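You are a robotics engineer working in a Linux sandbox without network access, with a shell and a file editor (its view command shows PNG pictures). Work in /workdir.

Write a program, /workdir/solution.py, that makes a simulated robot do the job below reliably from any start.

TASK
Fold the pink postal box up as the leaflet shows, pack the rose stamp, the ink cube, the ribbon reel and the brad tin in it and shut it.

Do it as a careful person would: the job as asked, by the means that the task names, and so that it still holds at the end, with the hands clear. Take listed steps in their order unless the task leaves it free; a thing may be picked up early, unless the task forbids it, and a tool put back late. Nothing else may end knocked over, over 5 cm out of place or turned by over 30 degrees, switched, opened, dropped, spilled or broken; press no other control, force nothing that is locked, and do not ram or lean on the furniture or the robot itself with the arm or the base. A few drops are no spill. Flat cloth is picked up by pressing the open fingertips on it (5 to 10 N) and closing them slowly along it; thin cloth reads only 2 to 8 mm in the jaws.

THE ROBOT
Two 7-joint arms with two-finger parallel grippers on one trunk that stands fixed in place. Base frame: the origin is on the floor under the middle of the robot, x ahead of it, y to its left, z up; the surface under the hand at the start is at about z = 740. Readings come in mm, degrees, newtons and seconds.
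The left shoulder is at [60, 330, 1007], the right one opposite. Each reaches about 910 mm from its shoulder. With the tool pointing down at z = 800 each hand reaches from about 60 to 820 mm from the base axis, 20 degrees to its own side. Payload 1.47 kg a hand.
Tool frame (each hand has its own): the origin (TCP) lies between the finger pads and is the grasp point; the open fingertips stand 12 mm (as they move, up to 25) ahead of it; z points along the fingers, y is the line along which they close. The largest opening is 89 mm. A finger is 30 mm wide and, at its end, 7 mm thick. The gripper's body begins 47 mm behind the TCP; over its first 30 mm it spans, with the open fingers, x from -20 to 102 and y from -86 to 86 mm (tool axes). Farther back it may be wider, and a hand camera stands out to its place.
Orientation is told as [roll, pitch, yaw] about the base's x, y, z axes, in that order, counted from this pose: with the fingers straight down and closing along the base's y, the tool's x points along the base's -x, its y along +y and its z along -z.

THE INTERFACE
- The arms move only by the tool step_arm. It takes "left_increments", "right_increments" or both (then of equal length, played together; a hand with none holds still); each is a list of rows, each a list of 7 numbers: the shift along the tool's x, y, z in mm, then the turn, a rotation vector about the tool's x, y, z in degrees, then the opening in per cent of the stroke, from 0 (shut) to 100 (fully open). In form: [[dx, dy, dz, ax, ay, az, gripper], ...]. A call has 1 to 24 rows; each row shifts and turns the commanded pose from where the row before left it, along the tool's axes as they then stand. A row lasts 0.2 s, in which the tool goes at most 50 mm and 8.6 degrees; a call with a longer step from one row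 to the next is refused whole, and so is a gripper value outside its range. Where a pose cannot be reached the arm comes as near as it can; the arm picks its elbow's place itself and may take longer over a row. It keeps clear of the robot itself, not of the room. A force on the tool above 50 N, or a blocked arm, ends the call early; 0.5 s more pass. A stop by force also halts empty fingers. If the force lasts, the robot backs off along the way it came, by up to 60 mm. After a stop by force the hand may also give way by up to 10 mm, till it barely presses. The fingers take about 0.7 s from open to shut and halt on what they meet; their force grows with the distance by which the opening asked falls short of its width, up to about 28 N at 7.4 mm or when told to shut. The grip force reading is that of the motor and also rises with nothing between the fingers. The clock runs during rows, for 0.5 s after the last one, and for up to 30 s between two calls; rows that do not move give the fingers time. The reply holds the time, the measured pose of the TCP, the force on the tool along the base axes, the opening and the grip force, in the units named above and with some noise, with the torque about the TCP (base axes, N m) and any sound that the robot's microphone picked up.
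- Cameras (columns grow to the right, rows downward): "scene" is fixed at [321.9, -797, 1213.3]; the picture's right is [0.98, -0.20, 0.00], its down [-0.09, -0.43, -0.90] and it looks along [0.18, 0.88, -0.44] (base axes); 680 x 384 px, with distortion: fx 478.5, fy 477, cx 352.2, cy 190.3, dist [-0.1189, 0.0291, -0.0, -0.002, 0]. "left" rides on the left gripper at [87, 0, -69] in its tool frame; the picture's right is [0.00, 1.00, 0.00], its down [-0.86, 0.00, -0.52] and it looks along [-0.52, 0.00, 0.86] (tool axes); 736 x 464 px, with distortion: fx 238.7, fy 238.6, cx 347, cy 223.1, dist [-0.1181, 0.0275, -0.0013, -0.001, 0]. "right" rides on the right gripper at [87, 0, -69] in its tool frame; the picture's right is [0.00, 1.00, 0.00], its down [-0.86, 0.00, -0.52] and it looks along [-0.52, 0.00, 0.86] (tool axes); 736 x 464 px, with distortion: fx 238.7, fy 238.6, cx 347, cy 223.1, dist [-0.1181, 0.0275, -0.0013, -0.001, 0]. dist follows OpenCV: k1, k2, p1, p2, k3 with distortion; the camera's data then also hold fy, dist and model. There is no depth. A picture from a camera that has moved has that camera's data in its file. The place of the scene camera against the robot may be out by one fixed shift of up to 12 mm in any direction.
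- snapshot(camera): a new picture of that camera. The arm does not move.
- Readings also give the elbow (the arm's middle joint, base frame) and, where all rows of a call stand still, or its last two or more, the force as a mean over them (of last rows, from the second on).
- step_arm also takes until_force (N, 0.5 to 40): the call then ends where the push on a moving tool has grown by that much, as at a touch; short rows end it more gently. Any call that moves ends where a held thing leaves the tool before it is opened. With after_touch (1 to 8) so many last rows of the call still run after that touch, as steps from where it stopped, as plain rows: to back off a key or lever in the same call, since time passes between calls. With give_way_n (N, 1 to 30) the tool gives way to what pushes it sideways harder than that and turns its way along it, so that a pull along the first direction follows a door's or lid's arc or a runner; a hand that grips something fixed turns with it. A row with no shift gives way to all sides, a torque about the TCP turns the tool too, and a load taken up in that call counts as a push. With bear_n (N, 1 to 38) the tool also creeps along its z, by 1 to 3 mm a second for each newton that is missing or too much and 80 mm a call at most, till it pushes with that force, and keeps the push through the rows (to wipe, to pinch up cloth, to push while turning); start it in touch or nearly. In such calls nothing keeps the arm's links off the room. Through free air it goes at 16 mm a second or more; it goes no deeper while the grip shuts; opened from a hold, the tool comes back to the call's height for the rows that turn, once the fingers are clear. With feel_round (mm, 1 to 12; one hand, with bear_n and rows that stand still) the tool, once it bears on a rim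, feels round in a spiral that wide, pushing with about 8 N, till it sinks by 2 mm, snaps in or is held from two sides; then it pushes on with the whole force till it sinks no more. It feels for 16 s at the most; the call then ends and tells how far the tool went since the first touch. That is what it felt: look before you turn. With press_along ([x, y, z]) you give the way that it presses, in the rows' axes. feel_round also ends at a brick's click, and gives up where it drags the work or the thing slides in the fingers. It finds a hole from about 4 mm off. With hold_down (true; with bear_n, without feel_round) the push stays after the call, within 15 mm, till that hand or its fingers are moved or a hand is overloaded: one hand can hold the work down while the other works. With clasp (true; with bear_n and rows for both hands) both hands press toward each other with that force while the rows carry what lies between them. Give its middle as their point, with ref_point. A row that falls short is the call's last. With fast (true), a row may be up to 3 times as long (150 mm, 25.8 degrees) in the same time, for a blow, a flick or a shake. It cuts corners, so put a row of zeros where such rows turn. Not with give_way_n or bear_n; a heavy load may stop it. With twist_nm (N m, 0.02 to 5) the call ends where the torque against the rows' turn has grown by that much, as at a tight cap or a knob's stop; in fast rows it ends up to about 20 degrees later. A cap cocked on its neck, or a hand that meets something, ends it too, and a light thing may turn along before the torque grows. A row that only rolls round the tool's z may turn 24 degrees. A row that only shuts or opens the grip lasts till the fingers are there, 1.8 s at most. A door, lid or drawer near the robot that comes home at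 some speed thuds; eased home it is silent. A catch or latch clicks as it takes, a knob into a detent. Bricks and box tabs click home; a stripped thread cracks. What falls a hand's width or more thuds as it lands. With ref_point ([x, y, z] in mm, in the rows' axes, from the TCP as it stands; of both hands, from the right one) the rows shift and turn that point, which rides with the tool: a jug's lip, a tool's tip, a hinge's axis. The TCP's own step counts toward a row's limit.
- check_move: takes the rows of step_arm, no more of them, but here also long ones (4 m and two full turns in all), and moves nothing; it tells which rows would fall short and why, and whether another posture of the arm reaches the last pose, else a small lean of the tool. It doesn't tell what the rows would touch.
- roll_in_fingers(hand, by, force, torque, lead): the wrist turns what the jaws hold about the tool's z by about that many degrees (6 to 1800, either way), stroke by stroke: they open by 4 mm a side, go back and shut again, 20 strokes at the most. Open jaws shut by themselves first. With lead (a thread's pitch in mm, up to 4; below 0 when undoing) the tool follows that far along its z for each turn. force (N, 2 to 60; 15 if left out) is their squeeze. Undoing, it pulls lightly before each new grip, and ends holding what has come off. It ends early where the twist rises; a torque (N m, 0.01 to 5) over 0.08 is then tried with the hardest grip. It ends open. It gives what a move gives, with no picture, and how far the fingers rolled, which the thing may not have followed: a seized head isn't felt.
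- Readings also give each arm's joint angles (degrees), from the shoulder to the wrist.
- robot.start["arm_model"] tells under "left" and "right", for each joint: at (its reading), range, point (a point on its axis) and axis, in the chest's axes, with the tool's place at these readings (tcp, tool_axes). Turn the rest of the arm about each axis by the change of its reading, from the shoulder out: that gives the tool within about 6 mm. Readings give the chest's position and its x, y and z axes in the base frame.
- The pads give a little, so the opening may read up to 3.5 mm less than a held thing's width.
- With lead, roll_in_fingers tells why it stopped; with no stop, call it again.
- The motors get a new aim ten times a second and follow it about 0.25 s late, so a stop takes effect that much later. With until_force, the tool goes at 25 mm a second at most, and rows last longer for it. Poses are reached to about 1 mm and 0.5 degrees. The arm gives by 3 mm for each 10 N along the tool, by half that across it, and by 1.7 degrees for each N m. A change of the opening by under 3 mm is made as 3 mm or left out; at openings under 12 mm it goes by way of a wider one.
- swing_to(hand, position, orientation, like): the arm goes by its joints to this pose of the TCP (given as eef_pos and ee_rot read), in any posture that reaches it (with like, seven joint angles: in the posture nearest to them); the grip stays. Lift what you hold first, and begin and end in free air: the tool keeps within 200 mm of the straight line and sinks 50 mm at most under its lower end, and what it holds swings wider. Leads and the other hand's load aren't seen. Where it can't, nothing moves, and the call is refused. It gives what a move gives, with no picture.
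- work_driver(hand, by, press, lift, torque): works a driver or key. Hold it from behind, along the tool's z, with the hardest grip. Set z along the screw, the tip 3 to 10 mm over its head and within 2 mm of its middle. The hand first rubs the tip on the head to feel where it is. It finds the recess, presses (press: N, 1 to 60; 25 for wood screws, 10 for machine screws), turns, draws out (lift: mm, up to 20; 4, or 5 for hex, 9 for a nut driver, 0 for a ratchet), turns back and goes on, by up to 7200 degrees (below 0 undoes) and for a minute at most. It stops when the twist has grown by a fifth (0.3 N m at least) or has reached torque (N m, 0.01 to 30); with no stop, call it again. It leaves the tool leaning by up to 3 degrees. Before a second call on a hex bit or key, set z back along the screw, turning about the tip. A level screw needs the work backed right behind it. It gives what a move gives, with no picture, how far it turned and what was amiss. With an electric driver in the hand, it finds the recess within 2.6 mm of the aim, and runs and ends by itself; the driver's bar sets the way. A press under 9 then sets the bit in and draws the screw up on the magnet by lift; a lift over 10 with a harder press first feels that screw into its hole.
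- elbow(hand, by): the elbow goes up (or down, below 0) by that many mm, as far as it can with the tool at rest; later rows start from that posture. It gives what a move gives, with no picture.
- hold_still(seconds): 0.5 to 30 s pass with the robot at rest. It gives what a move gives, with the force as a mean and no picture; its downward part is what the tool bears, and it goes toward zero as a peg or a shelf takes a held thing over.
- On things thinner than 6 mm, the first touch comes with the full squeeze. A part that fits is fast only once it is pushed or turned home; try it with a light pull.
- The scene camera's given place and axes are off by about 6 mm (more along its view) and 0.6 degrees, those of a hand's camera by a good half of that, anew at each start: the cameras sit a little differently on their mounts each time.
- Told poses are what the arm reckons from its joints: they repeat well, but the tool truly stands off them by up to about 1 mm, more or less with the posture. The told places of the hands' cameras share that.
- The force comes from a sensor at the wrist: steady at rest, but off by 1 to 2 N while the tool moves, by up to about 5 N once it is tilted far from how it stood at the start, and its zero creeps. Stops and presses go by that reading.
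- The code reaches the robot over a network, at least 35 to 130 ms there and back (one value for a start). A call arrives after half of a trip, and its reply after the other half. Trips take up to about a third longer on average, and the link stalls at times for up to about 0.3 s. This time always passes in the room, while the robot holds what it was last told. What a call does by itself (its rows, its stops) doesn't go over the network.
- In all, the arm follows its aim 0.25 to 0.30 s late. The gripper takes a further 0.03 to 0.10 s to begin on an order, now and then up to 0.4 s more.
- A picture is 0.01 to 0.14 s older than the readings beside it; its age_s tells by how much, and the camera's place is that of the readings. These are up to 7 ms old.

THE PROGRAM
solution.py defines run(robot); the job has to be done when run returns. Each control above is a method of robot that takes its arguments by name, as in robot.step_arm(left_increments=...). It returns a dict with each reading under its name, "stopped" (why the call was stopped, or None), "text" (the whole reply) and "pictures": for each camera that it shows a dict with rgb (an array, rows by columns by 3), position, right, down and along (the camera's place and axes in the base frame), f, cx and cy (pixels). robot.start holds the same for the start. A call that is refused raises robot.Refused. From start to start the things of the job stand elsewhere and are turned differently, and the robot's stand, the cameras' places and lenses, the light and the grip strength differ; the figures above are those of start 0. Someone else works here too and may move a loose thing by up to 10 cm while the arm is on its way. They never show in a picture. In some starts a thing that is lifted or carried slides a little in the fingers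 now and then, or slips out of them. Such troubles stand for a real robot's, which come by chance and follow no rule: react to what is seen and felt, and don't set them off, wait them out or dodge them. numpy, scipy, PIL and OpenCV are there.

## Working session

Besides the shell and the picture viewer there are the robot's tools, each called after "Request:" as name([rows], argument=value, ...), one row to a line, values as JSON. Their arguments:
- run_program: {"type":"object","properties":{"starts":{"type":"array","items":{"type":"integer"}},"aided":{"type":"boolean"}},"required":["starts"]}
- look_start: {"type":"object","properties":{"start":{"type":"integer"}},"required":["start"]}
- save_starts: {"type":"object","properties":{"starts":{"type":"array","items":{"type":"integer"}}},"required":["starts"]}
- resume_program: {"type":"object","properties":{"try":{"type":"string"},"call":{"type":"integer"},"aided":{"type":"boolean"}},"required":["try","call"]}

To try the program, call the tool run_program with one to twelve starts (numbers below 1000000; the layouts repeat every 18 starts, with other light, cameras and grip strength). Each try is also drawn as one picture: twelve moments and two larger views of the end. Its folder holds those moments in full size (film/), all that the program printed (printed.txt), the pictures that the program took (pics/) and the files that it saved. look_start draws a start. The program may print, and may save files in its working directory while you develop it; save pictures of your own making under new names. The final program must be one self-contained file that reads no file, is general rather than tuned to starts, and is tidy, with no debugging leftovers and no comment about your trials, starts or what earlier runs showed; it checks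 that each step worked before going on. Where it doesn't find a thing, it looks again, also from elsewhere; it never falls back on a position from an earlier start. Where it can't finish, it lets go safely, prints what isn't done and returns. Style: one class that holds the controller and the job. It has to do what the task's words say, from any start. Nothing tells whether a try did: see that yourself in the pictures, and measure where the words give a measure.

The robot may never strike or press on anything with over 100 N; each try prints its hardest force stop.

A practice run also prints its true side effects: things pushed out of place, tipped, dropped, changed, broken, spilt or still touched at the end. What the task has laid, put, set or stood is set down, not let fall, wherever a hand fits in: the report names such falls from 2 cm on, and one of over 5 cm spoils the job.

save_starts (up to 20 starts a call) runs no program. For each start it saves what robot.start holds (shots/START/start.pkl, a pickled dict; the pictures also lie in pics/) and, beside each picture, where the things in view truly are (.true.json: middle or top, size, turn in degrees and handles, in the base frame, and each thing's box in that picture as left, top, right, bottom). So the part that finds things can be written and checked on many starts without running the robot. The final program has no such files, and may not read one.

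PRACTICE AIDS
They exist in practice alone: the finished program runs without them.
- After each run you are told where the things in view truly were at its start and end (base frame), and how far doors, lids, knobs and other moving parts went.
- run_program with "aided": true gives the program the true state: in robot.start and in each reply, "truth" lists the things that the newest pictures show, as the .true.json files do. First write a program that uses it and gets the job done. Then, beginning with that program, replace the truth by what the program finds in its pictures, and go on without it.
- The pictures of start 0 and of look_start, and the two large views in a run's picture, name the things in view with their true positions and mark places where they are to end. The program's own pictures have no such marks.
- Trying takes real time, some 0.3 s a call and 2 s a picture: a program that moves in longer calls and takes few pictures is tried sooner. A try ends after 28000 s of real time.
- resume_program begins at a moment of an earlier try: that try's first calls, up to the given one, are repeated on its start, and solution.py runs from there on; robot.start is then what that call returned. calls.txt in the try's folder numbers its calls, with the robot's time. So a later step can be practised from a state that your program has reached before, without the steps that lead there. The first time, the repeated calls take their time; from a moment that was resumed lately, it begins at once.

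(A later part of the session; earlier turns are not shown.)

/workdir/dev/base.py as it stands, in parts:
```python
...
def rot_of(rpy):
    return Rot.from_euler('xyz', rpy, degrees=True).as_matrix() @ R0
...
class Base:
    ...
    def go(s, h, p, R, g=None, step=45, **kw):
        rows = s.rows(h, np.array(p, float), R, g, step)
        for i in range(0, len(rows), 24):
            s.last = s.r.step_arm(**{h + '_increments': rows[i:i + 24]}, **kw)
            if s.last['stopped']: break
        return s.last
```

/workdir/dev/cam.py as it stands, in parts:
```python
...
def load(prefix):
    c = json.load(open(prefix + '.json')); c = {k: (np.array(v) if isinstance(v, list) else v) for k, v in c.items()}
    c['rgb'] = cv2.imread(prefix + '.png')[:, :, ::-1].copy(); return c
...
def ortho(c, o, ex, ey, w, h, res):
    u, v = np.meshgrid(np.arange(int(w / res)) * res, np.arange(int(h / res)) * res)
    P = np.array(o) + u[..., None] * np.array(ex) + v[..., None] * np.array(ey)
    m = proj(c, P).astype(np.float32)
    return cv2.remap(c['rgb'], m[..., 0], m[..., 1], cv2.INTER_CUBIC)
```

View /workdir/pics/leaf2.png

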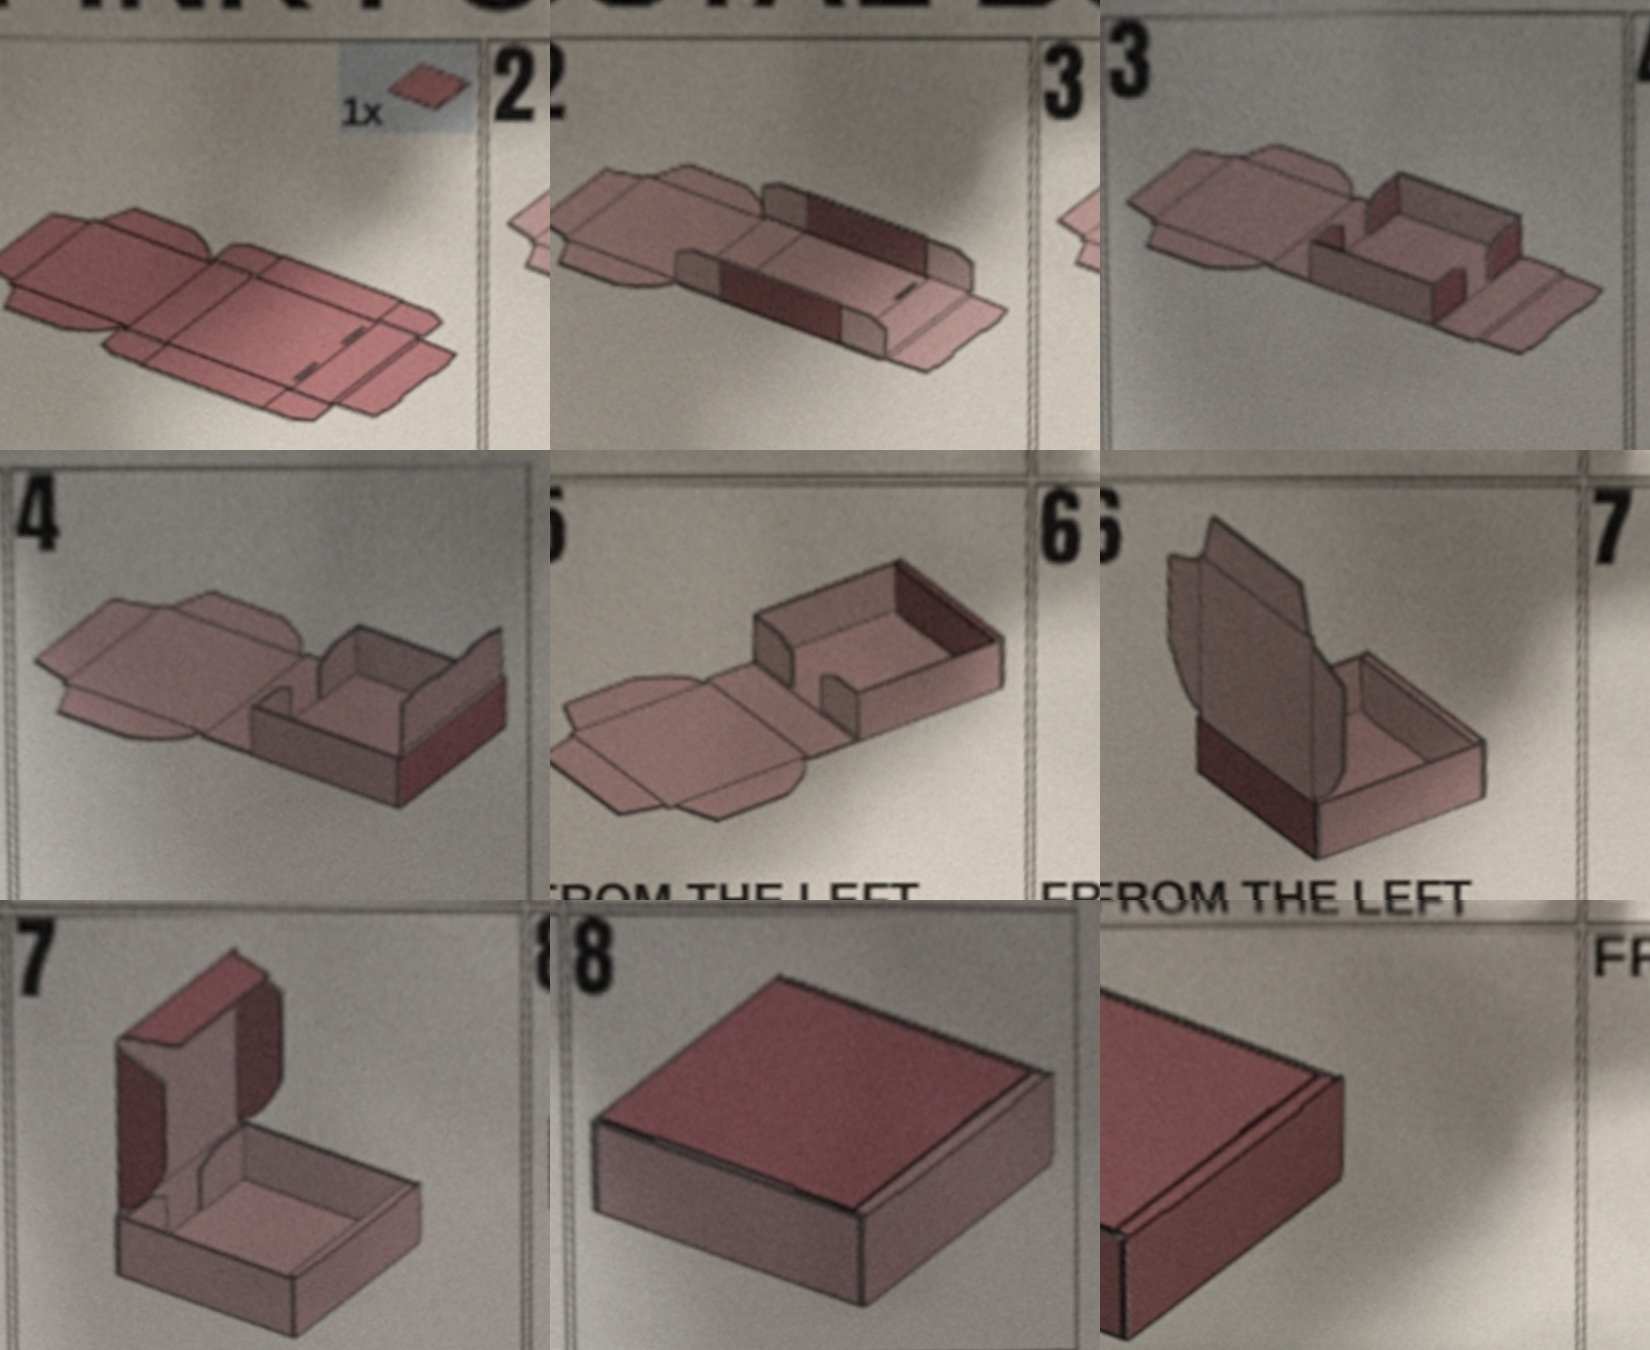

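```bash
cd /workdir; python3 -c "
import sys,glob; sys.path.insert(0,'dev')
from cam import *
yaw=np.radians(-163.7); ex=np.array([np.cos(yaw),np.sin(yaw),0]); ey=np.array([-ex[1],ex[0],0])
c0=np.array([439,-4,743.])
out=[]
for n in ['017','019']:
    c=load(f'runs/002_start0/pics/{n}_right')
    im=ortho(c,c0-220*ey+150*ex,ey,-ex,600,300,0.35)
    im=np.ascontiguousarray(np.clip(im*1.3,0,255).astype(np.uint8))
    for v in range(-200,380,20):
        x=int((v+220)/.35); cv2.line(im,(x,0),(x,8),(255,255,0)); cv2.putText(im,str(v),(x-12,20),0,0.35,(255,255,0))
    for u in range(-140,150,20):
        y=int((150-u)/.35); cv2.line(im,(0,y),(8,y),(255,255,0)); cv2.putText(im,str(u),(10,y+3),0,0.35,(255,255,0))
    out.append(im)
cv2.imwrite('pics/blank.png',np.vstack(out)[:,:,::-1])
"
python3 -c "
import json,numpy as np
import collections
acc=collections.defaultdict(list)
for s in range(18):
    seen={}
    for c in ['scene','right','left']:
        for t in json.load(open(f'shots/{s}/pics/000_{c}.true.json'))['things']: seen[t['name']]=t
    b=seen['pink postal box']; c0=np.array(b['centre'])
    y=np.radians(b['yaw']); R=np.array([[np.cos(y),np.sin(y),0],[-np.sin(y),np.cos(y),0],[0,0,1]])
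    for n,t in seen.items():
        if 'pivot' in t and 'postal' in n:
            acc[n].append(np.r_[R@(t['centre']-c0),R@(t['pivot']-c0),R@t['axis'],R@(np.array(t['handles'][0])-c0) if 'handles' in t else [0,0,0]])
    acc['inside'].append(R@(seen['pink postal box inside']['top']-c0))
np.set_printoptions(suppress=True,precision=1,linewidth=200)
for n,a in sorted(acc.items()): print(n[-16:].ljust(17),len(a),np.mean(a,0))
"
```

```text
inside            18 [-0.1  1.7  2. ]
al box back wall  15 [ -0.2 107.4   0.   -0.2  81.5   0.    1.    0.    0.    0.    0.    0. ]
l box front wall  15 [   0.1 -107.3    0.     0.   -81.6    0.    -1.     0.     0.     0.     0.     0. ]
l box inner wall  16 [   0.1 -164.7    0.     0.2 -139.4    0.    -1.    -0.     0.     0.2 -181.8    0. ]
ox left back ear  9 [-107.2  106.7    0.  -107.7   78.     0.     1.     0.     0.   -97.   128.5    0. ]
x left front ear  11 [-107.1 -107.5    0.  -107.7  -78.3    0.    -1.     0.     0.   -96.8 -130.3    0. ]
ox left lid wing  12 [ -97.1  212.3    0.   -77.3  209.3    0.    -0.     1.     0.  -112.4  224.2    0. ]
al box left side  7 [-107.1   -0.3    0.   -81.5   -0.4    0.    -0.     1.     0.     0.     0.     0. ]
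k postal box lid  15 [ -0.1 209.2   0.   -0.2 132.6   0.    1.    0.    0.    0.    0.    0. ]
tal box lid flap  11 [ -0.6 306.5   0.   -0.4 285.5   0.    1.    0.    0.   -0.5 320.3   0. ]
x right back ear  9 [106.9 107.2   0.  107.6  78.6   0.    1.    0.    0.  102.4 129.1   0. ]
 right front ear  15 [ 107.1 -107.5    0.   107.6  -78.3    0.    -1.     0.     0.   102.7 -130.2    0. ]
x right lid wing  11 [ 96.3 212.7   0.   76.5 209.5   0.    0.   -1.    0.  111.4 224.5   0. ]
l box right side  13 [107.3   0.1   0.   81.6   0.2   0.    0.   -1.    0.    0.    0.    0. ]
tal box wall top  17 [   0.1 -136.2    0.     0.2 -132.6    0.    -1.    -0.     0.     0.     0.     0. ]
```

View /workdir/pics/blank.png

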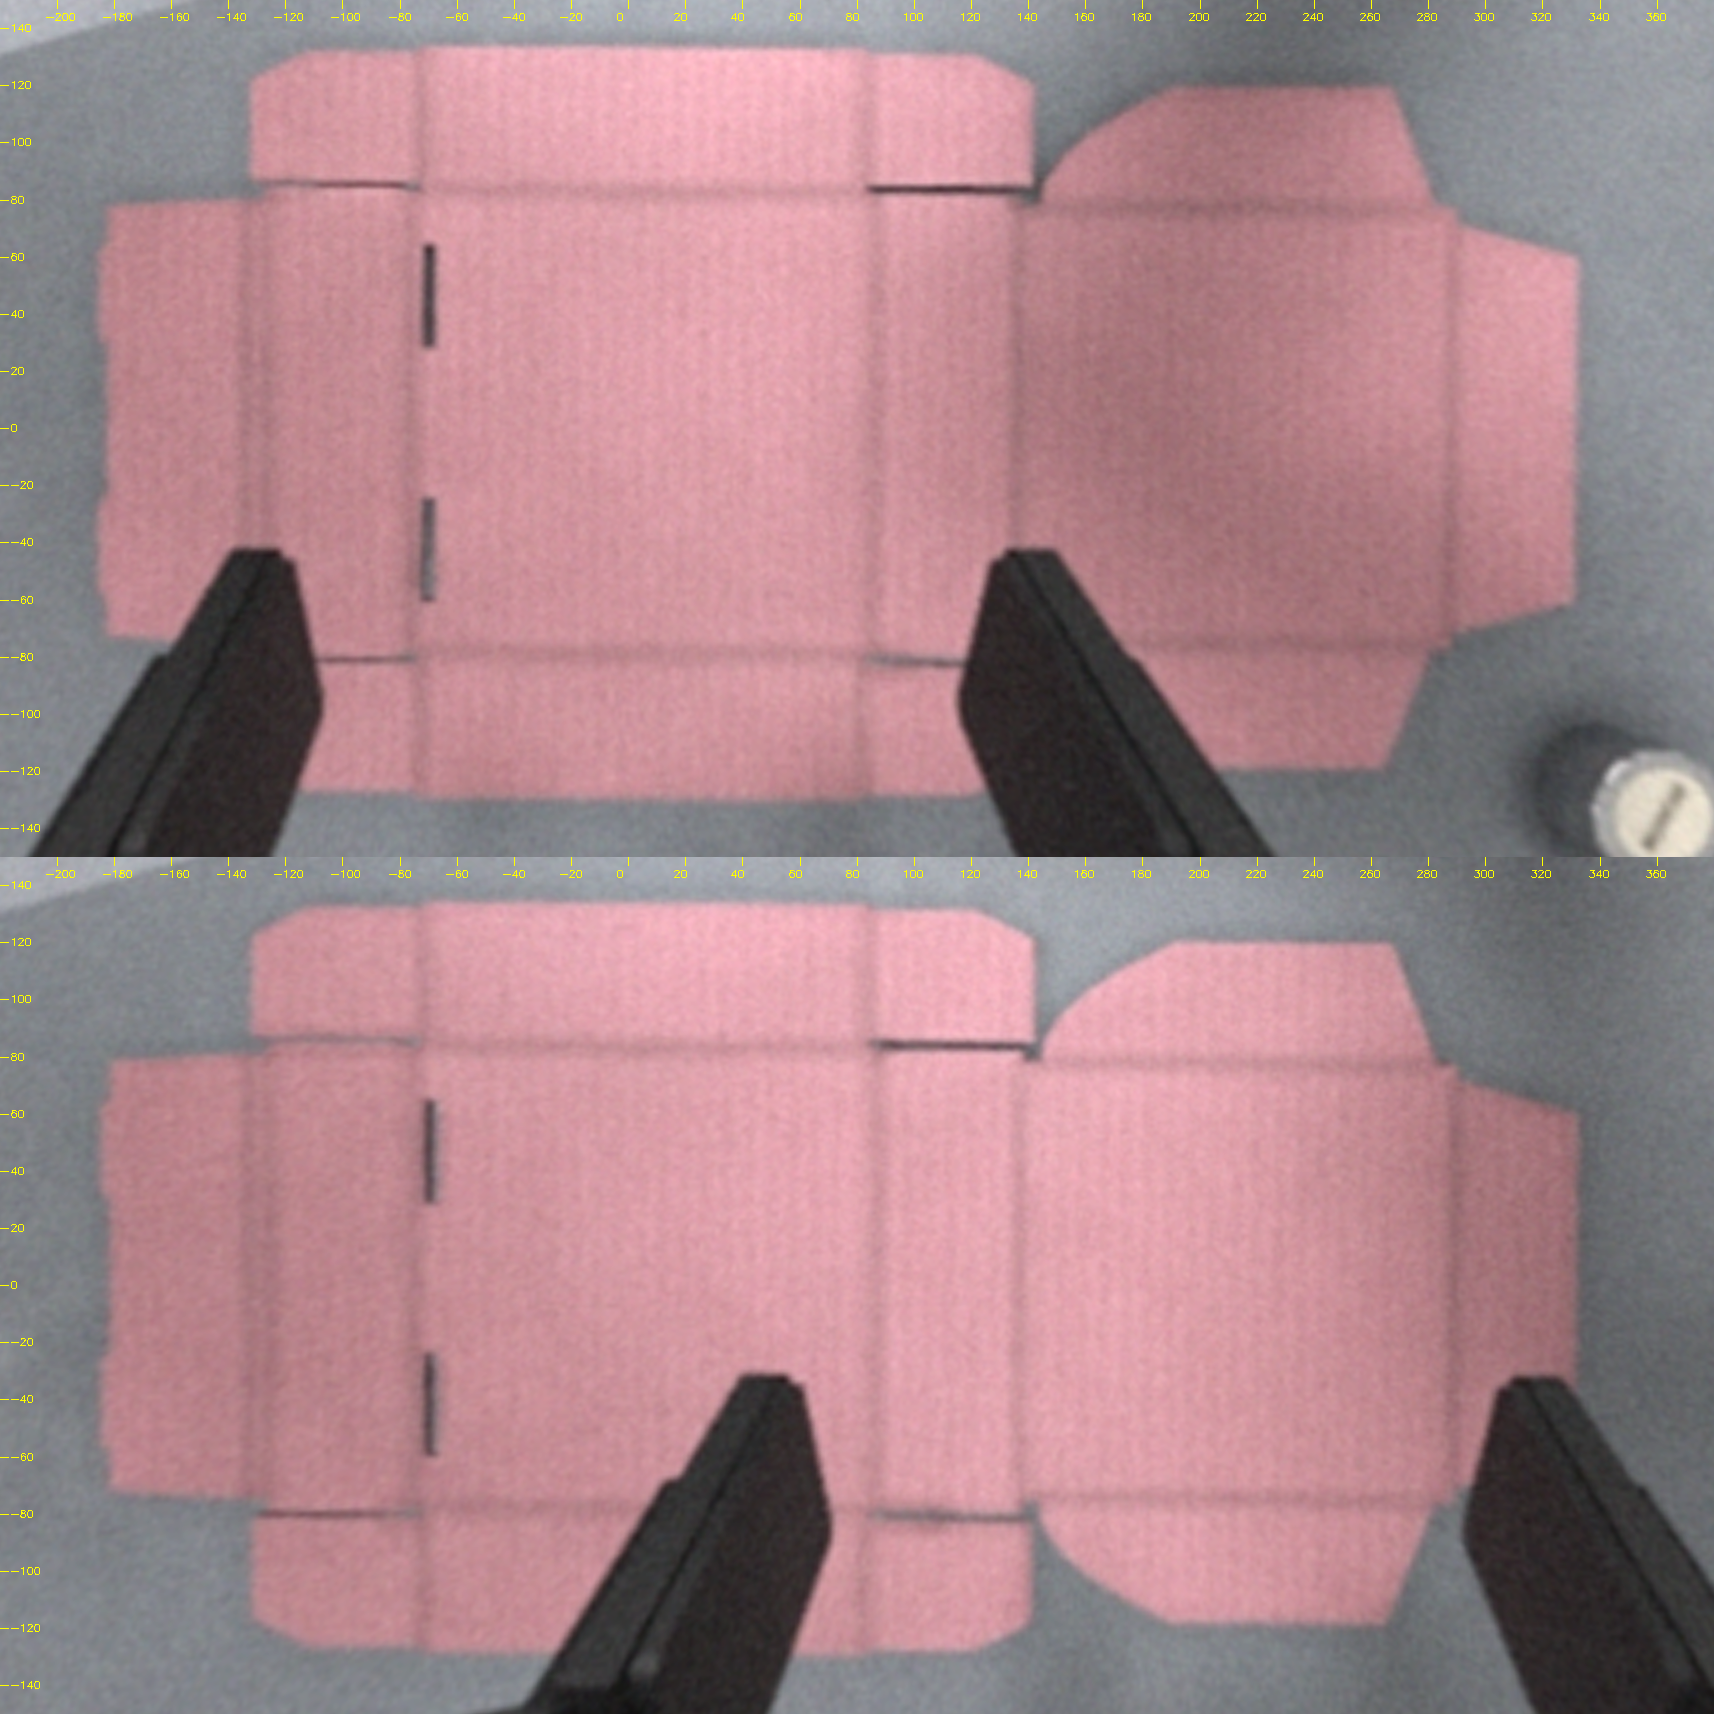

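```bash
cd /workdir
cat dev/base.py > solution.py; cat >> solution.py <<'EOF'
def show(tag,r,h):
    print(tag,r['t'],r[h+'_eef_pos'],r[h+'_ee_rot'],r[h+'_wrist_force'],r[h+'_grip_width'],r['stopped'])
def run(robot):
    b = Base(robot)
    b.go('left',[450,130,960],rot_of([-55,0,0])@Rot.from_euler('z',90,degrees=True).as_matrix())
    b.go('left',[450,130,960],rot_of([-55,0,0])@Rot.from_euler('z',90,degrees=True).as_matrix())
    show('L',b.last,'left')
    for yaw in [90,0]:
        for g in ([100,50,0] if yaw else [0]):
            b.go('right',[450,-80,850],rot_of([0,0,yaw]),g=g)
            b.last=robot.hold_still(seconds=1)
            r=robot.snapshot(camera='left'); show('pic',r,'right')
    b.go('left',[400,300,1050],rot_of([0,0,0]))
    for g in [0,25,50,75,100]:
        r=b.go('right',[350,-350,785],rot_of([0,0,0]),g=g); show('above',r,'right')
        b.last=r=robot.hold_still(seconds=1); show('still',r,'right')
        b.last=r=robot.step_arm(right_increments=[[0,0,2,0,0,0,g]]*24,until_force=3); show('touch',r,'right')
        if g==0: print(r['text'])
        b.last=r=robot.hold_still(seconds=1); show('still',r,'right')
        for k in range(2):
            b.last=r=robot.step_arm(right_increments=[[0,0,1,0,0,0,g]]+[[0,0,0,0,0,0,g]]*3); show('+1',r,'right')
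        b.last=r=robot.step_arm(right_increments=[[0,0,-20,0,0,0,g]]+[[0,0,0,0,0,0,g]]*3); show('-20',r,'right')
    print(r['truth'])
EOF
```

```text
(no output)
```

Request:
run_program(starts=[0], aided=true)

```text
start 0: the program crashed; ended at 10 s after 5 calls; force stops 0; side effects: none; picture: runs/004_start0/film.png
truly, at the start (base frame, mm): pink postal box middle [439.0, -4.0, 741.0], turned -164.0 degrees; rose stamp middle [595.0, 272.0, 750.0], turned 115.0 degrees; pink postal box inside top [440.0, -6.0, 743.0], turned -164.0 degrees; ink cube middle [636.0, 68.0, 750.0], turned -111.0 degrees; ribbon reel middle [673.0, -29.0, 750.0], turned 141.0 degrees; brad tin middle [655.0, -295.0, 750.0], turned -135.0 degrees; pink postal box back wall middle [469.0, -107.0, 741.0], turned to -0.0 degrees (shut 90.0, open 0.0); pink postal box right back ear middle [366.0, -137.0, 741.0], turned to 0.0 degrees (shut 90.0, open 0.0); pink postal box lid middle [498.0, -205.0, 741.0], turned to 0.0 degrees (shut 90.0, open 0.0); pink postal box right lid wing middle [406.0, -235.0, 741.0], turned to 0.0 degrees (shut 90.0, open 0.0); pink postal box inner wall middle [393.0, 154.0, 741.0], turned to -0.0 degrees (shut 90.0, open 0.0); pink postal box left back ear middle [572.0, -77.0, 741.0], turned to 0.0 degrees (shut 90.0, open 0.0); pink postal box right side middle [336.0, -34.0, 741.0], turned to -0.0 degrees (shut 90.0, open 0.0); pink postal box wall top middle [401.0, 126.0, 741.0], turned to -0.0 degrees (shut 90.0, open 0.0); pink postal box left front ear middle [511.0, 129.0, 741.0], turned to -0.0 degrees (shut 90.0, open 0.0); pink postal box left lid wing middle [592.0, -181.0, 741.0], turned to 0.0 degrees (shut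 90.0, open 0.0)
truly, at the end (base frame, mm): pink postal box middle [439.0, -4.0, 741.0], turned -164.0 degrees; rose stamp middle [595.0, 272.0, 750.0], turned 115.0 degrees; pink postal box inside top [440.0, -6.0, 743.0], turned -164.0 degrees; ink cube middle [636.0, 68.0, 750.0], turned -111.0 degrees; ribbon reel middle [673.0, -29.0, 750.0], turned 141.0 degrees; brad tin middle [655.0, -295.0, 750.0], turned -135.0 degrees; pink postal box back wall middle [469.0, -107.0, 741.0], turned to -0.0 degrees (shut 90.0, open 0.0); pink postal box right back ear middle [366.0, -137.0, 741.0], turned to 0.0 degrees (shut 90.0, open 0.0); pink postal box left back ear middle [572.0, -77.0, 741.0], turned to 0.0 degrees (shut 90.0, open 0.0); pink postal box right side middle [336.0, -34.0, 741.0], turned to -0.0 degrees (shut 90.0, open 0.0); pink postal box lid middle [498.0, -205.0, 741.0], turned to 0.0 degrees (shut 90.0, open 0.0); pink postal box left side middle [542.0, 26.0, 741.0], turned to -0.0 degrees (shut 90.0, open 0.0); pink postal box right lid wing middle [406.0, -235.0, 741.0], turned to 0.0 degrees (shut 90.0, open 0.0); pink postal box left lid wing middle [592.0, -181.0, 741.0], turned to 0.0 degrees (shut 90.0, open 0.0); pink postal box front wall middle [409.0, 99.0, 741.0], turned to -0.0 degrees (shut 90.0, open 0.0); pink postal box right front ear middle [306.0, 69.0, 741.0], turned to -0.0 degrees (shut 90.0, open 0.0)
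truly, parts that move: pink postal box back wall turns from 90 (shut) to 0 (open) degrees: -0 at the start, -0 to -0 on the way, -0 at the end; pink postal box right back ear turns from 90 (shut) to 0 (open) degrees: 0 at the start, 0 to 0 on the way, 0 at the end; pink postal box lid turns from 90 (shut) to 0 (open) degrees: 0 at the start, 0 to 0 on the way, 0 at the end; pink postal box right lid wing turns from 90 (shut) to 0 (open) degrees: 0 at the start, 0 to 0 on the way, 0 at the end; pink postal box inner wall turns from 90 (shut) to 0 (open) degrees: -0 at the start, -0 to -0 on the way, -0 at the end; pink postal box left back ear turns from 90 (shut) to 0 (open) degrees: 0 at the start, 0 to 0 on the way, 0 at the end; pink postal box right side turns from 90 (shut) to 0 (open) degrees: -0 at the start, -0 to -0 on the way, -0 at the end; pink postal box wall top turns from 90 (shut) to 0 (open) degrees: -0 at the start, -0 to -0 on the way, -0 at the end
L 5.0 [449.7, 149.8, 989.4] [-11.7, -40.5, -58.4] [0.2, 0.0, 0.1] 88.7 None
Traceback (most recent call last):
  File "solution.py", line 41, in run
    r=robot.snapshot(camera='left'); show('pic',r,'right')
                                     ~~~~^^^^^^^^^^^^^^^^^
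  File "solution.py", line 31, in show
    print(tag,r['t'],r[h+'_eef_pos'],r[h+'_ee_rot'],r[h+'_wrist_force'],r[h+'_grip_width'],r['stopped'])
              ~^^^^^
KeyError: 't'
```

```bash
cd /workdir; python3 - <<'EOF'
s=open('solution.py').read()
s=s.replace("""    b.go('left',[450,130,960],rot_of([-55,0,0])@Rot.from_euler('z',90,degrees=True).as_matrix())
    b.go('left',[450,130,960],rot_of([-55,0,0])@Rot.from_euler('z',90,degrees=True).as_matrix())
""","""    b.go('left',[530,130,930],rot_of([-85,0,-15]))
""").replace("[90,0]","[-90,0]").replace("r=robot.snapshot(camera='left'); show('pic',r,'right')","r=robot.snapshot(camera='left'); show('pic',b.last,'right'); print(r.keys())")
open('solution.py','w').write(s)
EOF
```

```text
(no output)
```

Request:
run_program(starts=[0], aided=true)

```text
start 0: the program ran to its end; ended at 82 s after 49 calls; force stops 0; side effects: none; picture: runs/005_start0/film.png
truly, at the start (base frame, mm): pink postal box middle [439.0, -4.0, 741.0], turned -164.0 degrees; rose stamp middle [595.0, 272.0, 750.0], turned 115.0 degrees; pink postal box inside top [440.0, -6.0, 743.0], turned -164.0 degrees; ink cube middle [636.0, 68.0, 750.0], turned -111.0 degrees; ribbon reel middle [673.0, -29.0, 750.0], turned 141.0 degrees; brad tin middle [655.0, -295.0, 750.0], turned -135.0 degrees; pink postal box back wall middle [469.0, -107.0, 741.0], turned to -0.0 degrees (shut 90.0, open 0.0); pink postal box right back ear middle [366.0, -137.0, 741.0], turned to 0.0 degrees (shut 90.0, open 0.0); pink postal box lid middle [498.0, -205.0, 741.0], turned to 0.0 degrees (shut 90.0, open 0.0); pink postal box right lid wing middle [406.0, -235.0, 741.0], turned to 0.0 degrees (shut 90.0, open 0.0); pink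 postal box inner wall middle [393.0, 154.0, 741.0], turned to -0.0 degrees (shut 90.0, open 0.0); pink postal box left back ear middle [572.0, -77.0, 741.0], turned to 0.0 degrees (shut 90.0, open 0.0); pink postal box right side middle [336.0, -34.0, 741.0], turned to -0.0 degrees (shut 90.0, open 0.0); pink postal box wall top middle [401.0, 126.0, 741.0], turned to -0.0 degrees (shut 90.0, open 0.0); pink postal box left front ear middle [511.0, 129.0, 741.0], turned to -0.0 degrees (shut 90.0, open 0.0); pink postal box left lid wing middle [592.0, -181.0, 741.0], turned to 0.0 degrees (shut 90.0, open 0.0)
truly, at the end (base frame, mm): pink postal box middle [439.0, -4.0, 741.0], turned -164.0 degrees; rose stamp middle [595.0, 272.0, 750.0], turned 115.0 degrees; pink postal box inside top [440.0, -6.0, 743.0], turned -164.0 degrees; ink cube middle [636.0, 68.0, 750.0], turned -111.0 degrees; ribbon reel middle [673.0, -29.0, 750.0], turned 141.0 degrees; brad tin middle [655.0, -295.0, 750.0], turned -135.0 degrees; pink postal box right lid wing middle [406.0, -235.0, 741.0], turned to 0.0 degrees (shut 90.0, open 0.0); pink postal box lid flap middle [525.0, -299.0, 741.0], turned to 0.0 degrees (shut 90.0, open 0.0); pink postal box lid middle [498.0, -205.0, 741.0], turned to 0.0 degrees (shut 90.0, open 0.0); pink postal box right back ear middle [366.0, -137.0, 741.0], turned to 0.0 degrees (shut 90.0, open 0.0); pink postal box back wall middle [469.0, -107.0, 741.0], turned to -0.0 degrees (shut 90.0, open 0.0); pink postal box left lid wing middle [592.0, -181.0, 741.0], turned to 0.0 degrees (shut 90.0, open 0.0); feed table middle [454.0, 430.0, 765.0], turned -90.0 degrees; pink postal box right side middle [336.0, -34.0, 741.0], turned to -0.0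 degrees (shut 90.0, open 0.0); pink postal box inner wall middle [393.0, 154.0, 741.0], turned to -0.0 degrees (shut 90.0, open 0.0); pink postal box left back ear middle [572.0, -77.0, 741.0], turned to 0.0 degrees (shut 90.0, open 0.0)
truly, parts that move: pink postal box back wall turns from 90 (shut) to 0 (open) degrees: -0 at the start, -0 to -0 on the way, -0 at the end; pink postal box right back ear turns from 90 (shut) to 0 (open) degrees: 0 at the start, 0 to 0 on the way, 0 at the end; pink postal box lid turns from 90 (shut) to 0 (open) degrees: 0 at the start, 0 to 0 on the way, 0 at the end; pink postal box right lid wing turns from 90 (shut) to 0 (open) degrees: 0 at the start, 0 to 0 on the way, 0 at the end; pink postal box inner wall turns from 90 (shut) to 0 (open) degrees: -0 at the start, -0 to -0 on the way, -0 at the end; pink postal box left back ear turns from 90 (shut) to 0 (open) degrees: 0 at the start, 0 to 0 on the way, 0 at the end; pink postal box right side turns from 90 (shut) to 0 (open) degrees: -0 at the start, -0 to -0 on the way, -0 at the end; pink postal box wall top turns from 90 (shut) to 0 (open) degrees: -0 at the start, -0 to -0 on the way, -0 at the end
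ink postal box inside', 'top': [440.0, -6.0, 743.0], 'size': [136.0, 126.0], 'yaw': -164.0}, {'name': 'ink cube', 'centre': [636.0, 68.0, 750.0], 'size': [35.0, 35.0, 21.0], 'yaw': -111.0, 'tilt': 0, 'foot_top_z': [740.0, 761.0]}, {'name': 'ribbon reel', 'centre': [673.0, -29.0, 750.0], 'size': [50.0, 50.0, 20.0], 'yaw': 141.0, 'tilt': 0, 'foot_top_z': [740.0, 760.0]}, {'name': 'brad tin', 'centre': [655.0, -295.0, 750.0], 'size': [44.0, 44.0, 20.0], 'yaw': -135.0, 'tilt': 0, 'foot_top_z': [740.0, 760.0]}, {'name': 'pink postal box right lid wing', 'centre': [406.0, -235.0, 741.0], 'handles': [[395.0, -251.0, 741.0]], 'moves': 'turns', 'axis': [-0.28, 0.96, 0.0], 'pivot': [424.0, -227.0, 741.0], 'now': 0.0, 'shut_open': [90.0, 0.0]}, {'name': 'pink postal box lid flap', 'centre': [525.0, -299.0, 741.0], 'handles': [[529.0, -312.0, 741.0]], 'moves': 'turns', 'axis': [-0.96, -0.28, 0.0], 'pivot': [519.0, -278.0, 741.0], 'now': 0.0, 'shut_open': [90.0, 0.0]}, {'name': 'pink postal box lid', 'centre': [498.0, -205.0, 741.0], 'moves': 'turns', 'axis': [-0.96, -0.28, 0.0], 'pivot': [476.0, -132.0, 741.0], 'now': 0.0, 'shut_open': [90.0, 0.0]}, {'name': 'pink postal box right back ear', 'centre': [366.0, -137.0, 741.0], 'handles': [[377.0, -157.0, 741.0]], 'moves': 'turns', 'axis': [-0.96, -0.28, 0.0], 'pivot': [358.0, -110.0, 741.0], 'now': 0.0, 'shut_open': [90.0, 0.0]}, {'name': 'pink postal box back wall', 'centre': [469.0, -107.0, 741.0], 'moves': 'turns', 'axis': [-0.96, -0.28, 0.0], 'pivot': [462.0, -83.0, 741.0], 'now': -0.0, 'shut_open': [90.0, 0.0]}, {'name': 'pink postal box left lid wing', 'centre': [592.0, -181.0, 741.0], 'handles': [[610.0, -188.0, 741.0]], 'moves': 'turns', 'axis': [0.28, -0.96, 0.0], 'pivot': [572.0, -184.0, 741.0], 'now': 0.0, 'shut_open': [90.0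, 0.0]}, {'name': 'feed table', 'centre': [454.0, 430.0, 765.0], 'size': [96.0, 50.0, 51.0], 'yaw': -90.0, 'tilt': 0, 'foot_top_z': [740.0, 791.0]}, {'name': 'pink postal box right side', 'centre': [336.0, -34.0, 741.0], 'moves': 'turns', 'axis': [-0.28, 0.96, 0.0], 'pivot': [361.0, -27.0, 741.0], 'now': -0.0, 'shut_open': [90.0, 0.0]}, {'name': 'pink postal box inner wall', 'centre': [393.0, 154.0, 741.0], 'handles': [[388.0, 170.0, 741.0]], 'moves': 'turns', 'axis': [0.96, 0.28, 0.0], 'pivot': [400.0, 129.0, 741.0], 'now': -0.0, 'shut_open': [90.0, 0.0]}, {'name': 'crank', 'centre': [349.0, 465.0, 750.0], 'size': [70.0, 20.0, 50.0], 'yaw': 0.0, 'tilt': 90, 'foot_top_z': [740.0, 760.0]}]
```

```bash
cd /workdir; grep -v "^\[{" runs/005_start0/printed.txt | cut -c1-260 | grep -v -e ^left_ -e ^chest -e dict_keys; ls runs/005_start0/pics | grep png; python3 -c "
import sys,glob; sys.path.insert(0,'dev')
from cam import *
fs=sorted(glob.glob('runs/005_start0/pics/*.png'))[3:]
out=[]
for f in fs:
    c=load(f[:-4])
    im=ortho(c,[450-110,-80+15*(f!=fs[-1]),850+240],[1,0,0],[0,0,-1],220,280,0.5)
    im=np.ascontiguousarray((255*(im/255.)**0.6).astype(np.uint8))
    for v in range(-100,101,20):
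        x=int((v+110)/.5); cv2.line(im,(x,0),(x,560),(255,255,0),1) if v==0 else cv2.line(im,(x,545),(x,560),(255,0,0)); cv2.putText(im,str(v),(x-10,540),0,0.35,(255,0,0))
    for u in range(-20,240,20):
        y=int((240-u)/.5); cv2.line(im,(0,y),(12,y),(255,0,0)); cv2.putText(im,str(u),(14,y+3),0,0.35,(255,0,0))
    out.append(im)
cv2.imwrite('pics/grip.png',np.hstack(out)[:,:,::-1])
"
```

```text
L 2.8 [530.4, 129.3, 929.8] [-85.2, 0.0, -15.3] [1.0, 0.4, -0.7] 88.7 None
pic 7.4 [450.0, -80.3, 851.1] [-0.1, 0.0, -90.0] [-0.2, 0.2, 0.1] 88.7 None
pic 10.3 [449.9, -79.5, 849.5] [-0.1, 0.0, -90.0] [0.0, -0.3, -0.1] 44.3 None
pic 13.3 [449.9, -80.7, 849.5] [0.1, 0.0, -90.0] [0.0, 0.1, -0.2] 0.0 None
pic 17.9 [450.2, -80.1, 849.9] [0.1, -0.1, 0.0] [-0.2, 0.3, 0.0] 0.0 None
above 22.9 [349.6, -349.8, 785.5] [0.0, 0.0, 0.1] [0.0, 0.4, -0.2] 0.0 None
still 24.4 [350.0, -349.6, 785.6] [-0.2, 0.0, 0.0] [0.0, 0.2, 0.1] 0.0 None
touch 27.5 [350.5, -349.5, 764.5] [-0.2, 0.0, 0.1] [0.3, 0.0, 0.2] 0.0 stopped in row 13 (right hand): the force on the tool changed by as much as was asked; the commanded pose now lies on the row's line, as far along as the tool got
t: 27.5
right_eef_pos: [350.5, -349.5, 764.5]
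right_ee_rot: [-0.2, 0.0, 0.1]
right_wrist_force: [0.3, 0.0, 0.2]
right_moment: [-0.01, 0.03, 0.01]
right_grip_width: 0.0
right_finger_force: 21.3
right_joint angles: [48.1, -10.0, -57.6, 164.5, -23.0, 22.5, -167.7]
right_elbow: [78.0, -376.9, 1300.0]
right joints allow a turn about the tool's z of: [360.0, -40.0]
stopped in row 13 (right hand): the force on the tool changed by as much as was asked; the commanded pose now lies on the row's line, as far along as the tool got
still 29.1 [350.6, -349.5, 764.5] [-0.2, 0.0, 0.0] [0.3, 0.1, 0.3] 0.0 None
+1 30.5 [350.7, -349.5, 764.5] [-0.2, 0.0, 0.0] [-1.6, -0.2, 3.8] 0.0 None
+1 31.9 [350.7, -349.5, 764.4] [-0.2, 0.1, 0.0] [-3.7, -0.2, 8.5] 0.0 None
-20 33.3 [350.1, -349.7, 782.1] [-0.2, 0.0, 0.0] [0.0, -0.1, -0.4] 0.0 None
above 34.6 [350.1, -349.8, 785.3] [-0.2, 0.0, 0.0] [-0.1, 0.0, -0.1] 22.0 None
still 36.2 [350.0, -349.8, 785.2] [-0.2, 0.0, 0.0] [-0.1, 0.0, -0.3] 22.0 None
touch 39.2 [350.5, -350.0, 765.3] [0.3, 0.0, 0.1] [-0.1, 0.2, 0.9] 22.0 stopped in row 12 (right hand): the force on the tool changed by as much as was asked; the commanded pose now lies on the row's line, as far along as the tool got
still 40.7 [350.5, -350.0, 765.3] [0.3, 0.0, 0.1] [0.0, 0.3, 0.6] 22.0 None
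+1 42.1 [350.5, -350.0, 765.3] [0.2, 0.0, 0.0] [-1.9, 0.2, 4.1] 22.0 None
+1 43.5 [350.6, -349.9, 765.2] [0.1, 0.1, 0.0] [-3.9, 0.0, 8.8] 22.0 None
-20 44.9 [350.2, -349.8, 782.5] [0.3, 0.0, 0.1] [0.2, 0.2, 0.1] 22.0 None
above 45.7 [349.9, -350.9, 785.9] [-0.2, 0.1, 0.0] [0.1, 0.2, 0.1] 45.0 None
still 47.3 [349.8, -350.8, 785.8] [-0.2, 0.1, 0.1] [0.0, 0.4, -0.3] 45.0 None
touch 50.5 [349.8, -350.2, 763.8] [-0.1, 0.1, 0.1] [-0.4, 0.0, 1.3] 45.0 stopped in row 13 (right hand): the force on the tool changed by as much as was asked; the commanded pose now lies on the row's line, as far along as the tool got
still 52.1 [349.8, -350.1, 763.8] [-0.2, 0.1, 0.1] [-0.4, 0.0, 1.2] 45.0 None
+1 53.5 [349.8, -350.2, 763.7] [-0.1, 0.1, 0.1] [-1.2, -0.1, 3.6] 45.0 None
+1 54.9 [349.8, -350.0, 763.6] [-0.1, 0.1, 0.1] [-3.2, -0.1, 8.0] 45.3 None
-20 56.3 [349.9, -349.8, 781.6] [-0.2, 0.1, 0.1] [0.0, -0.1, 0.1] 45.0 None
above 57.6 [350.6, -350.5, 784.9] [-0.2, 0.1, 0.1] [0.1, 0.0, -0.1] 66.7 None
still 59.2 [350.6, -350.5, 784.9] [-0.2, 0.1, 0.1] [0.0, 0.2, 0.1] 66.7 None
touch 62.7 [350.0, -350.8, 759.6] [-0.2, 0.1, 0.0] [0.1, -0.9, 1.2] 66.7 stopped in row 15 (right hand): the force on the tool changed by as much as was asked; the commanded pose now lies on the row's line, as far along as the tool got
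still 64.3 [350.0, -350.6, 759.6] [-0.2, 0.1, 0.1] [0.0, -0.4, 0.9] 66.7 None
+1 65.7 [350.3, -350.4, 759.3] [0.0, 0.0, -0.3] [-2.0, -0.5, 4.7] 67.3 None
+1 67.8 [351.1, -350.7, 759.0] [-0.1, 0.0, -0.2] [-1.5, -0.8, 8.9] 67.9 None
-20 69.2 [349.8, -350.1, 777.5] [0.0, -0.1, -0.1] [0.0, 0.0, 0.0] 66.7 None
above 70.0 [350.2, -350.4, 784.8] [0.0, -0.1, -0.1] [0.3, -0.5, 0.2] 88.7 None
still 71.6 [350.0, -350.4, 784.9] [0.0, -0.1, -0.1] [0.1, -0.5, 0.1] 88.7 None
touch 75.9 [350.2, -350.4, 752.2] [0.0, 0.0, -0.1] [-0.1, 0.0, 1.4] 88.7 stopped in row 19 (right hand): the force on the tool changed by as much as was asked; the commanded pose now lies on the row's line, as far along as the tool got
still 77.4 [350.2, -350.4, 752.2] [0.0, 0.0, -0.1] [0.1, -0.1, 0.9] 88.7 None
+1 78.8 [350.2, -350.3, 752.1] [0.0, 0.0, -0.1] [-2.4, 0.0, 6.1] 88.7 None
+1 80.2 [350.2, -350.3, 752.1] [0.0, 0.0, -0.1] [-5.7, 0.0, 13.3] 89.3 None
-20 81.6 [349.9, -350.2, 769.8] [0.0, -0.1, -0.1] [0.1, -0.2, -0.1] 88.7 None
000_left.png
000_right.png
000_scene.png
005_left.png
008_left.png
012_left.png
016_left.png
```

View /workdir/pics/grip.png

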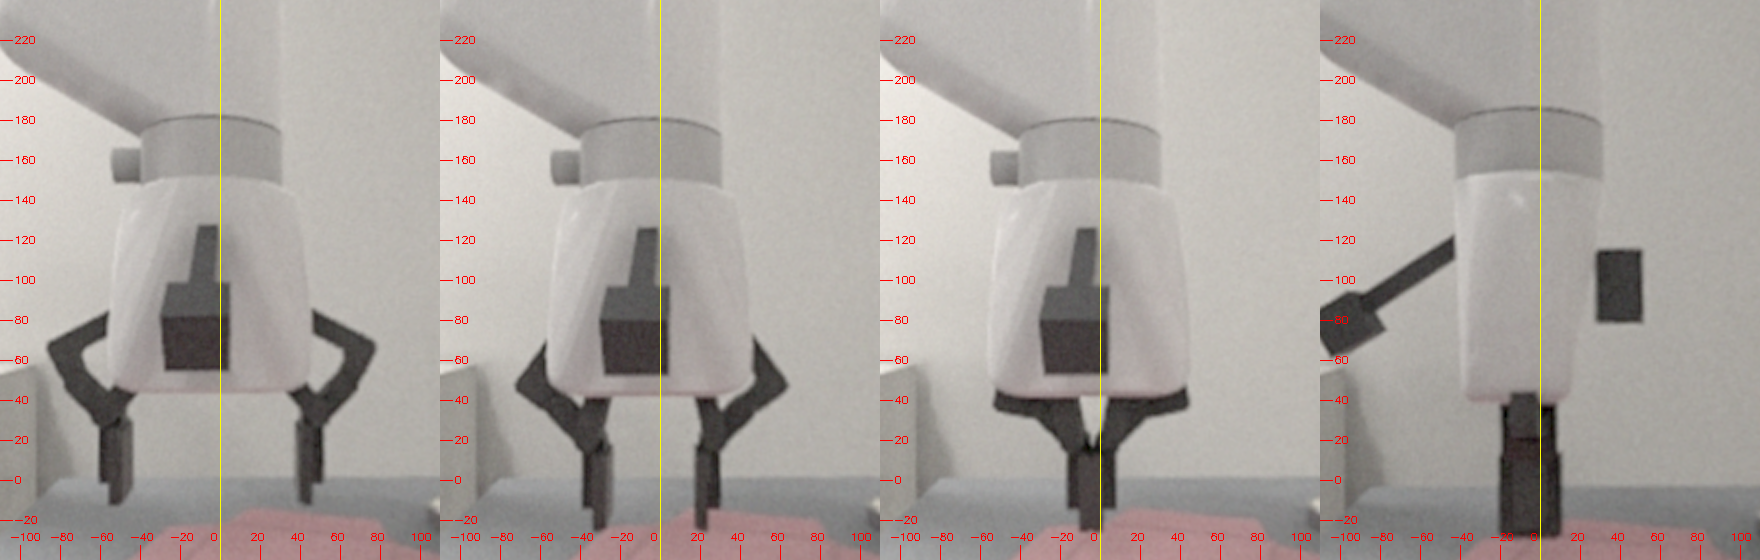

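```bash
cd /workdir
cat > dev/base.py <<'EOF'
import numpy as np, cv2
from scipy.spatial.transform import Rotation as Rot
np.set_printoptions(suppress=True, precision=1, linewidth=200)
R0 = np.diag([-1.0, 1.0, -1.0])
def rot_of(rpy):
    return Rot.from_euler('xyz', rpy, degrees=True).as_matrix() @ R0
def rpy_of(R):
    return Rot.from_matrix(R @ R0.T).as_euler('xyz', degrees=True)
def rv(axis, deg):
    return Rot.from_rotvec(np.array(axis, float) * np.radians(deg)).as_matrix()
def tipz(g):
    return float(np.interp(g, [0, 25, 50, 75, 100], [24.5, 25.3, 23.8, 19.6, 12.2]))
class Base:
    """box frame: x away from robot side (= -u for yaw 180), y toward front wall (= -v), z above table"""
    def __init__(s, robot):
        s.r = robot; s.last = robot.start
        s.g = {h: round(min(100, s.last[h + '_grip_width'] / .887)) for h in ('left', 'right')}
        s.cmd = {h: s.pose(h) for h in s.g}
        s.T = {}
    def pose(s, h):
        return np.array(s.last[h + '_eef_pos'], float), rot_of(s.last[h + '_ee_rot'])
    def truth(s, cam=None):
        r = s.r.snapshot(camera=cam) if cam else s.last
        for t in r.get('truth', []): s.T[t['name'].replace('pink postal box ', '')] = t
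        return r
    def angles(s, cam=None):
        r = s.truth(cam)
        b = s.T['pink postal box']
        return ' '.join(f"{''.join(w[0] for w in t['name'].split()[3:])}={t['now']:.0f}" for t in r['truth'] if 'now' in t and 'postal' in t['name'] and abs(t['now']) > .6) + f" box {b['centre']} {b['yaw']} t{b['tilt']}"
    def frame(s, c, yaw):
        s.o = np.array([c[0], c[1], 740.0]); s.B = rv([0, 0, 1], yaw - 180)
    def tool(s, yaw=0, lean=(0, 0)):
        """lean: degrees that the wrist leans toward box +x, +y"""
        a = np.hypot(*lean)
        L = rv([-lean[1] / a, lean[0] / a, 0], a) if a else np.eye(3)
        return L @ rv([0, 0, 1], yaw) @ R0
    def W(s, h, p, R, g=None, ref=(0, 0, 0)):
        """world waypoint with the tip point (plus ref in tool axes) at box point p"""
        g = s.g[h] if g is None else g
        return (s.o + s.B @ (np.array(p, float) - R @ (np.array(ref) + [0, 0, tipz(g)])), s.B @ R, g)
    def tip(s, h, ref=(0, 0, 0)):
        p, R = s.pose(h)
        return s.B.T @ (p + R @ (np.array(ref) + [0, 0, tipz(s.last[h + '_grip_width'] / .887)]) - s.o)
    def force(s, h):
        return s.B.T @ np.array(s.last[h + '_wrist_force'])
    def dense(s, h, wps, step=45, turn=8):
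        out = []; p0, Ra = s.cmd[h]
        for p, R, g in wps:
            r = Rot.from_matrix(Ra.T @ R).as_rotvec()
            n = int(max(1, np.ceil(np.linalg.norm(p - p0) / step), np.ceil(np.degrees(np.linalg.norm(r)) / turn)))
            out += [(p0 + (p - p0) * i / n, Ra @ Rot.from_rotvec(r * i / n).as_matrix(), g) for i in range(1, n + 1)]
            p0, Ra = p, R
        return out
    def play(s, paths, step=45, turn=8, **kw):
        paths = {h: s.dense(h, w, step, turn) for h, w in paths.items()}
        n = max(map(len, paths.values()))
        paths = {h: w + [w[-1]] * (n - len(w)) for h, w in paths.items()}
        for i in range(0, n, 24):
            args = {}
            for h, w in paths.items():
                rows = []; p0, Ra = s.cmd[h]
                for p, R, g in w[i:i + 24]:
                    rows.append([float(v) for v in (*(Ra.T @ (p - p0)), *Rot.from_matrix(Ra.T @ R).as_rotvec(degrees=True), g)])
                    p0, Ra = p, R
                s.cmd[h] = (p0, Ra); s.g[h] = g
                args[h + '_increments'] = rows
            s.last = s.r.step_arm(**args, **kw)
            if s.last['stopped'] or 'bear_n' in kw:
                for h in paths: s.cmd[h] = s.pose(h)
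            if s.last['stopped']:
                if 'as much as was asked' not in s.last['stopped']: print('STOP', s.last['stopped'])
                break
        return s.last['stopped']
    def go(s, h, p, R, g=None, ref=(0, 0, 0), **kw):
        return s.play({h: [s.W(h, p, R, g, ref)]}, **kw)
    def rel(s, h, d, g=None, **kw):
        p, R = s.cmd[h]
        return s.play({h: [(p + s.B @ np.array(d, float), R, s.g[h] if g is None else g)]}, **kw)
    def still(s, h, n=3, g=None, **kw):
        return s.play({h: [(*s.cmd[h], s.g[h] if g is None else g)] * n}, **kw)
    def sync(s, h):
        s.still(h, 2); s.cmd[h] = s.pose(h)
    def bear(s, h, n):
        R = s.cmd[h][1]
        s.still(h, 6, bear_n=n, hold_down=True, press_along=[float(v) for v in R.T @ [0, 0, -1]])
    def log(s, tag, h, ref=(0, 0, 0), cam=None):
        o = 'left' if h == 'right' else 'right'
        print(f"{tag} t{s.last['t']:.0f} {h[0]} tip{s.tip(h, ref)} F{s.force(h)} w{s.last[h + '_grip_width']} oF{s.force(o)} | {s.angles(cam)}")
EOF
cat dev/base.py > solution.py; cat >> solution.py <<'EOF'
def run(robot):
    b = Base(robot); b.truth()
    b.frame([439,-4],196.3)
    L,R='left','right'
    Rh=b.tool(0,(0,-40))
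    b.play({R:[b.W(R,[0,-55,60],Rh,0)],L:[b.W(L,[-160,30,120],b.tool(),0)]})
    b.go(R,[0,-55,15],Rh)
    b.rel(R,[0,0,-20],step=2,until_force=3); b.log('touch',R)
    b.bear(R,15); b.log('bear',R); print(b.last['text'][-300:])
    b.go(L,[-155,30,10],b.tool())
    b.rel(L,[0,0,-20],step=2,until_force=2); ref=(-15,0,0); b.log('touch',L,ref)
    b.rel(L,[0,0,0.8]); b.log('up',L,ref)
    b.rel(L,[12,0,0],step=1,until_force=3); b.log('edge',L,ref)
    b.rel(L,[0.7,0,0]); b.log('press',L,ref)
    x0=b.tip(L,ref)[0]
    for d in [(0.3,0,3),(0.7,0,4),(1.3,0,4),(2,0,4),(4,0,3),(8,0,3),(10,0,3),(10,0,3),(10,0,3)]:
        b.rel(L,d,step=2); b.log('lift',L,ref)
    z=b.tip(L,ref)[2]
    for x in [-83,-75,-65,-55,-45]:
        b.go(L,[x,30,z],b.tool(),ref=ref,step=5); b.still(L); b.log('push',L,ref,cam='scene' if x==-83 else None)
        b.go(L,[-135,30,z],b.tool(),ref=ref,step=10); b.still(L); b.log('  free',L,ref)
    b.last=robot.hold_still(seconds=10); b.log('later',L,ref,cam='scene')
EOF
```

```text
(no output)
```

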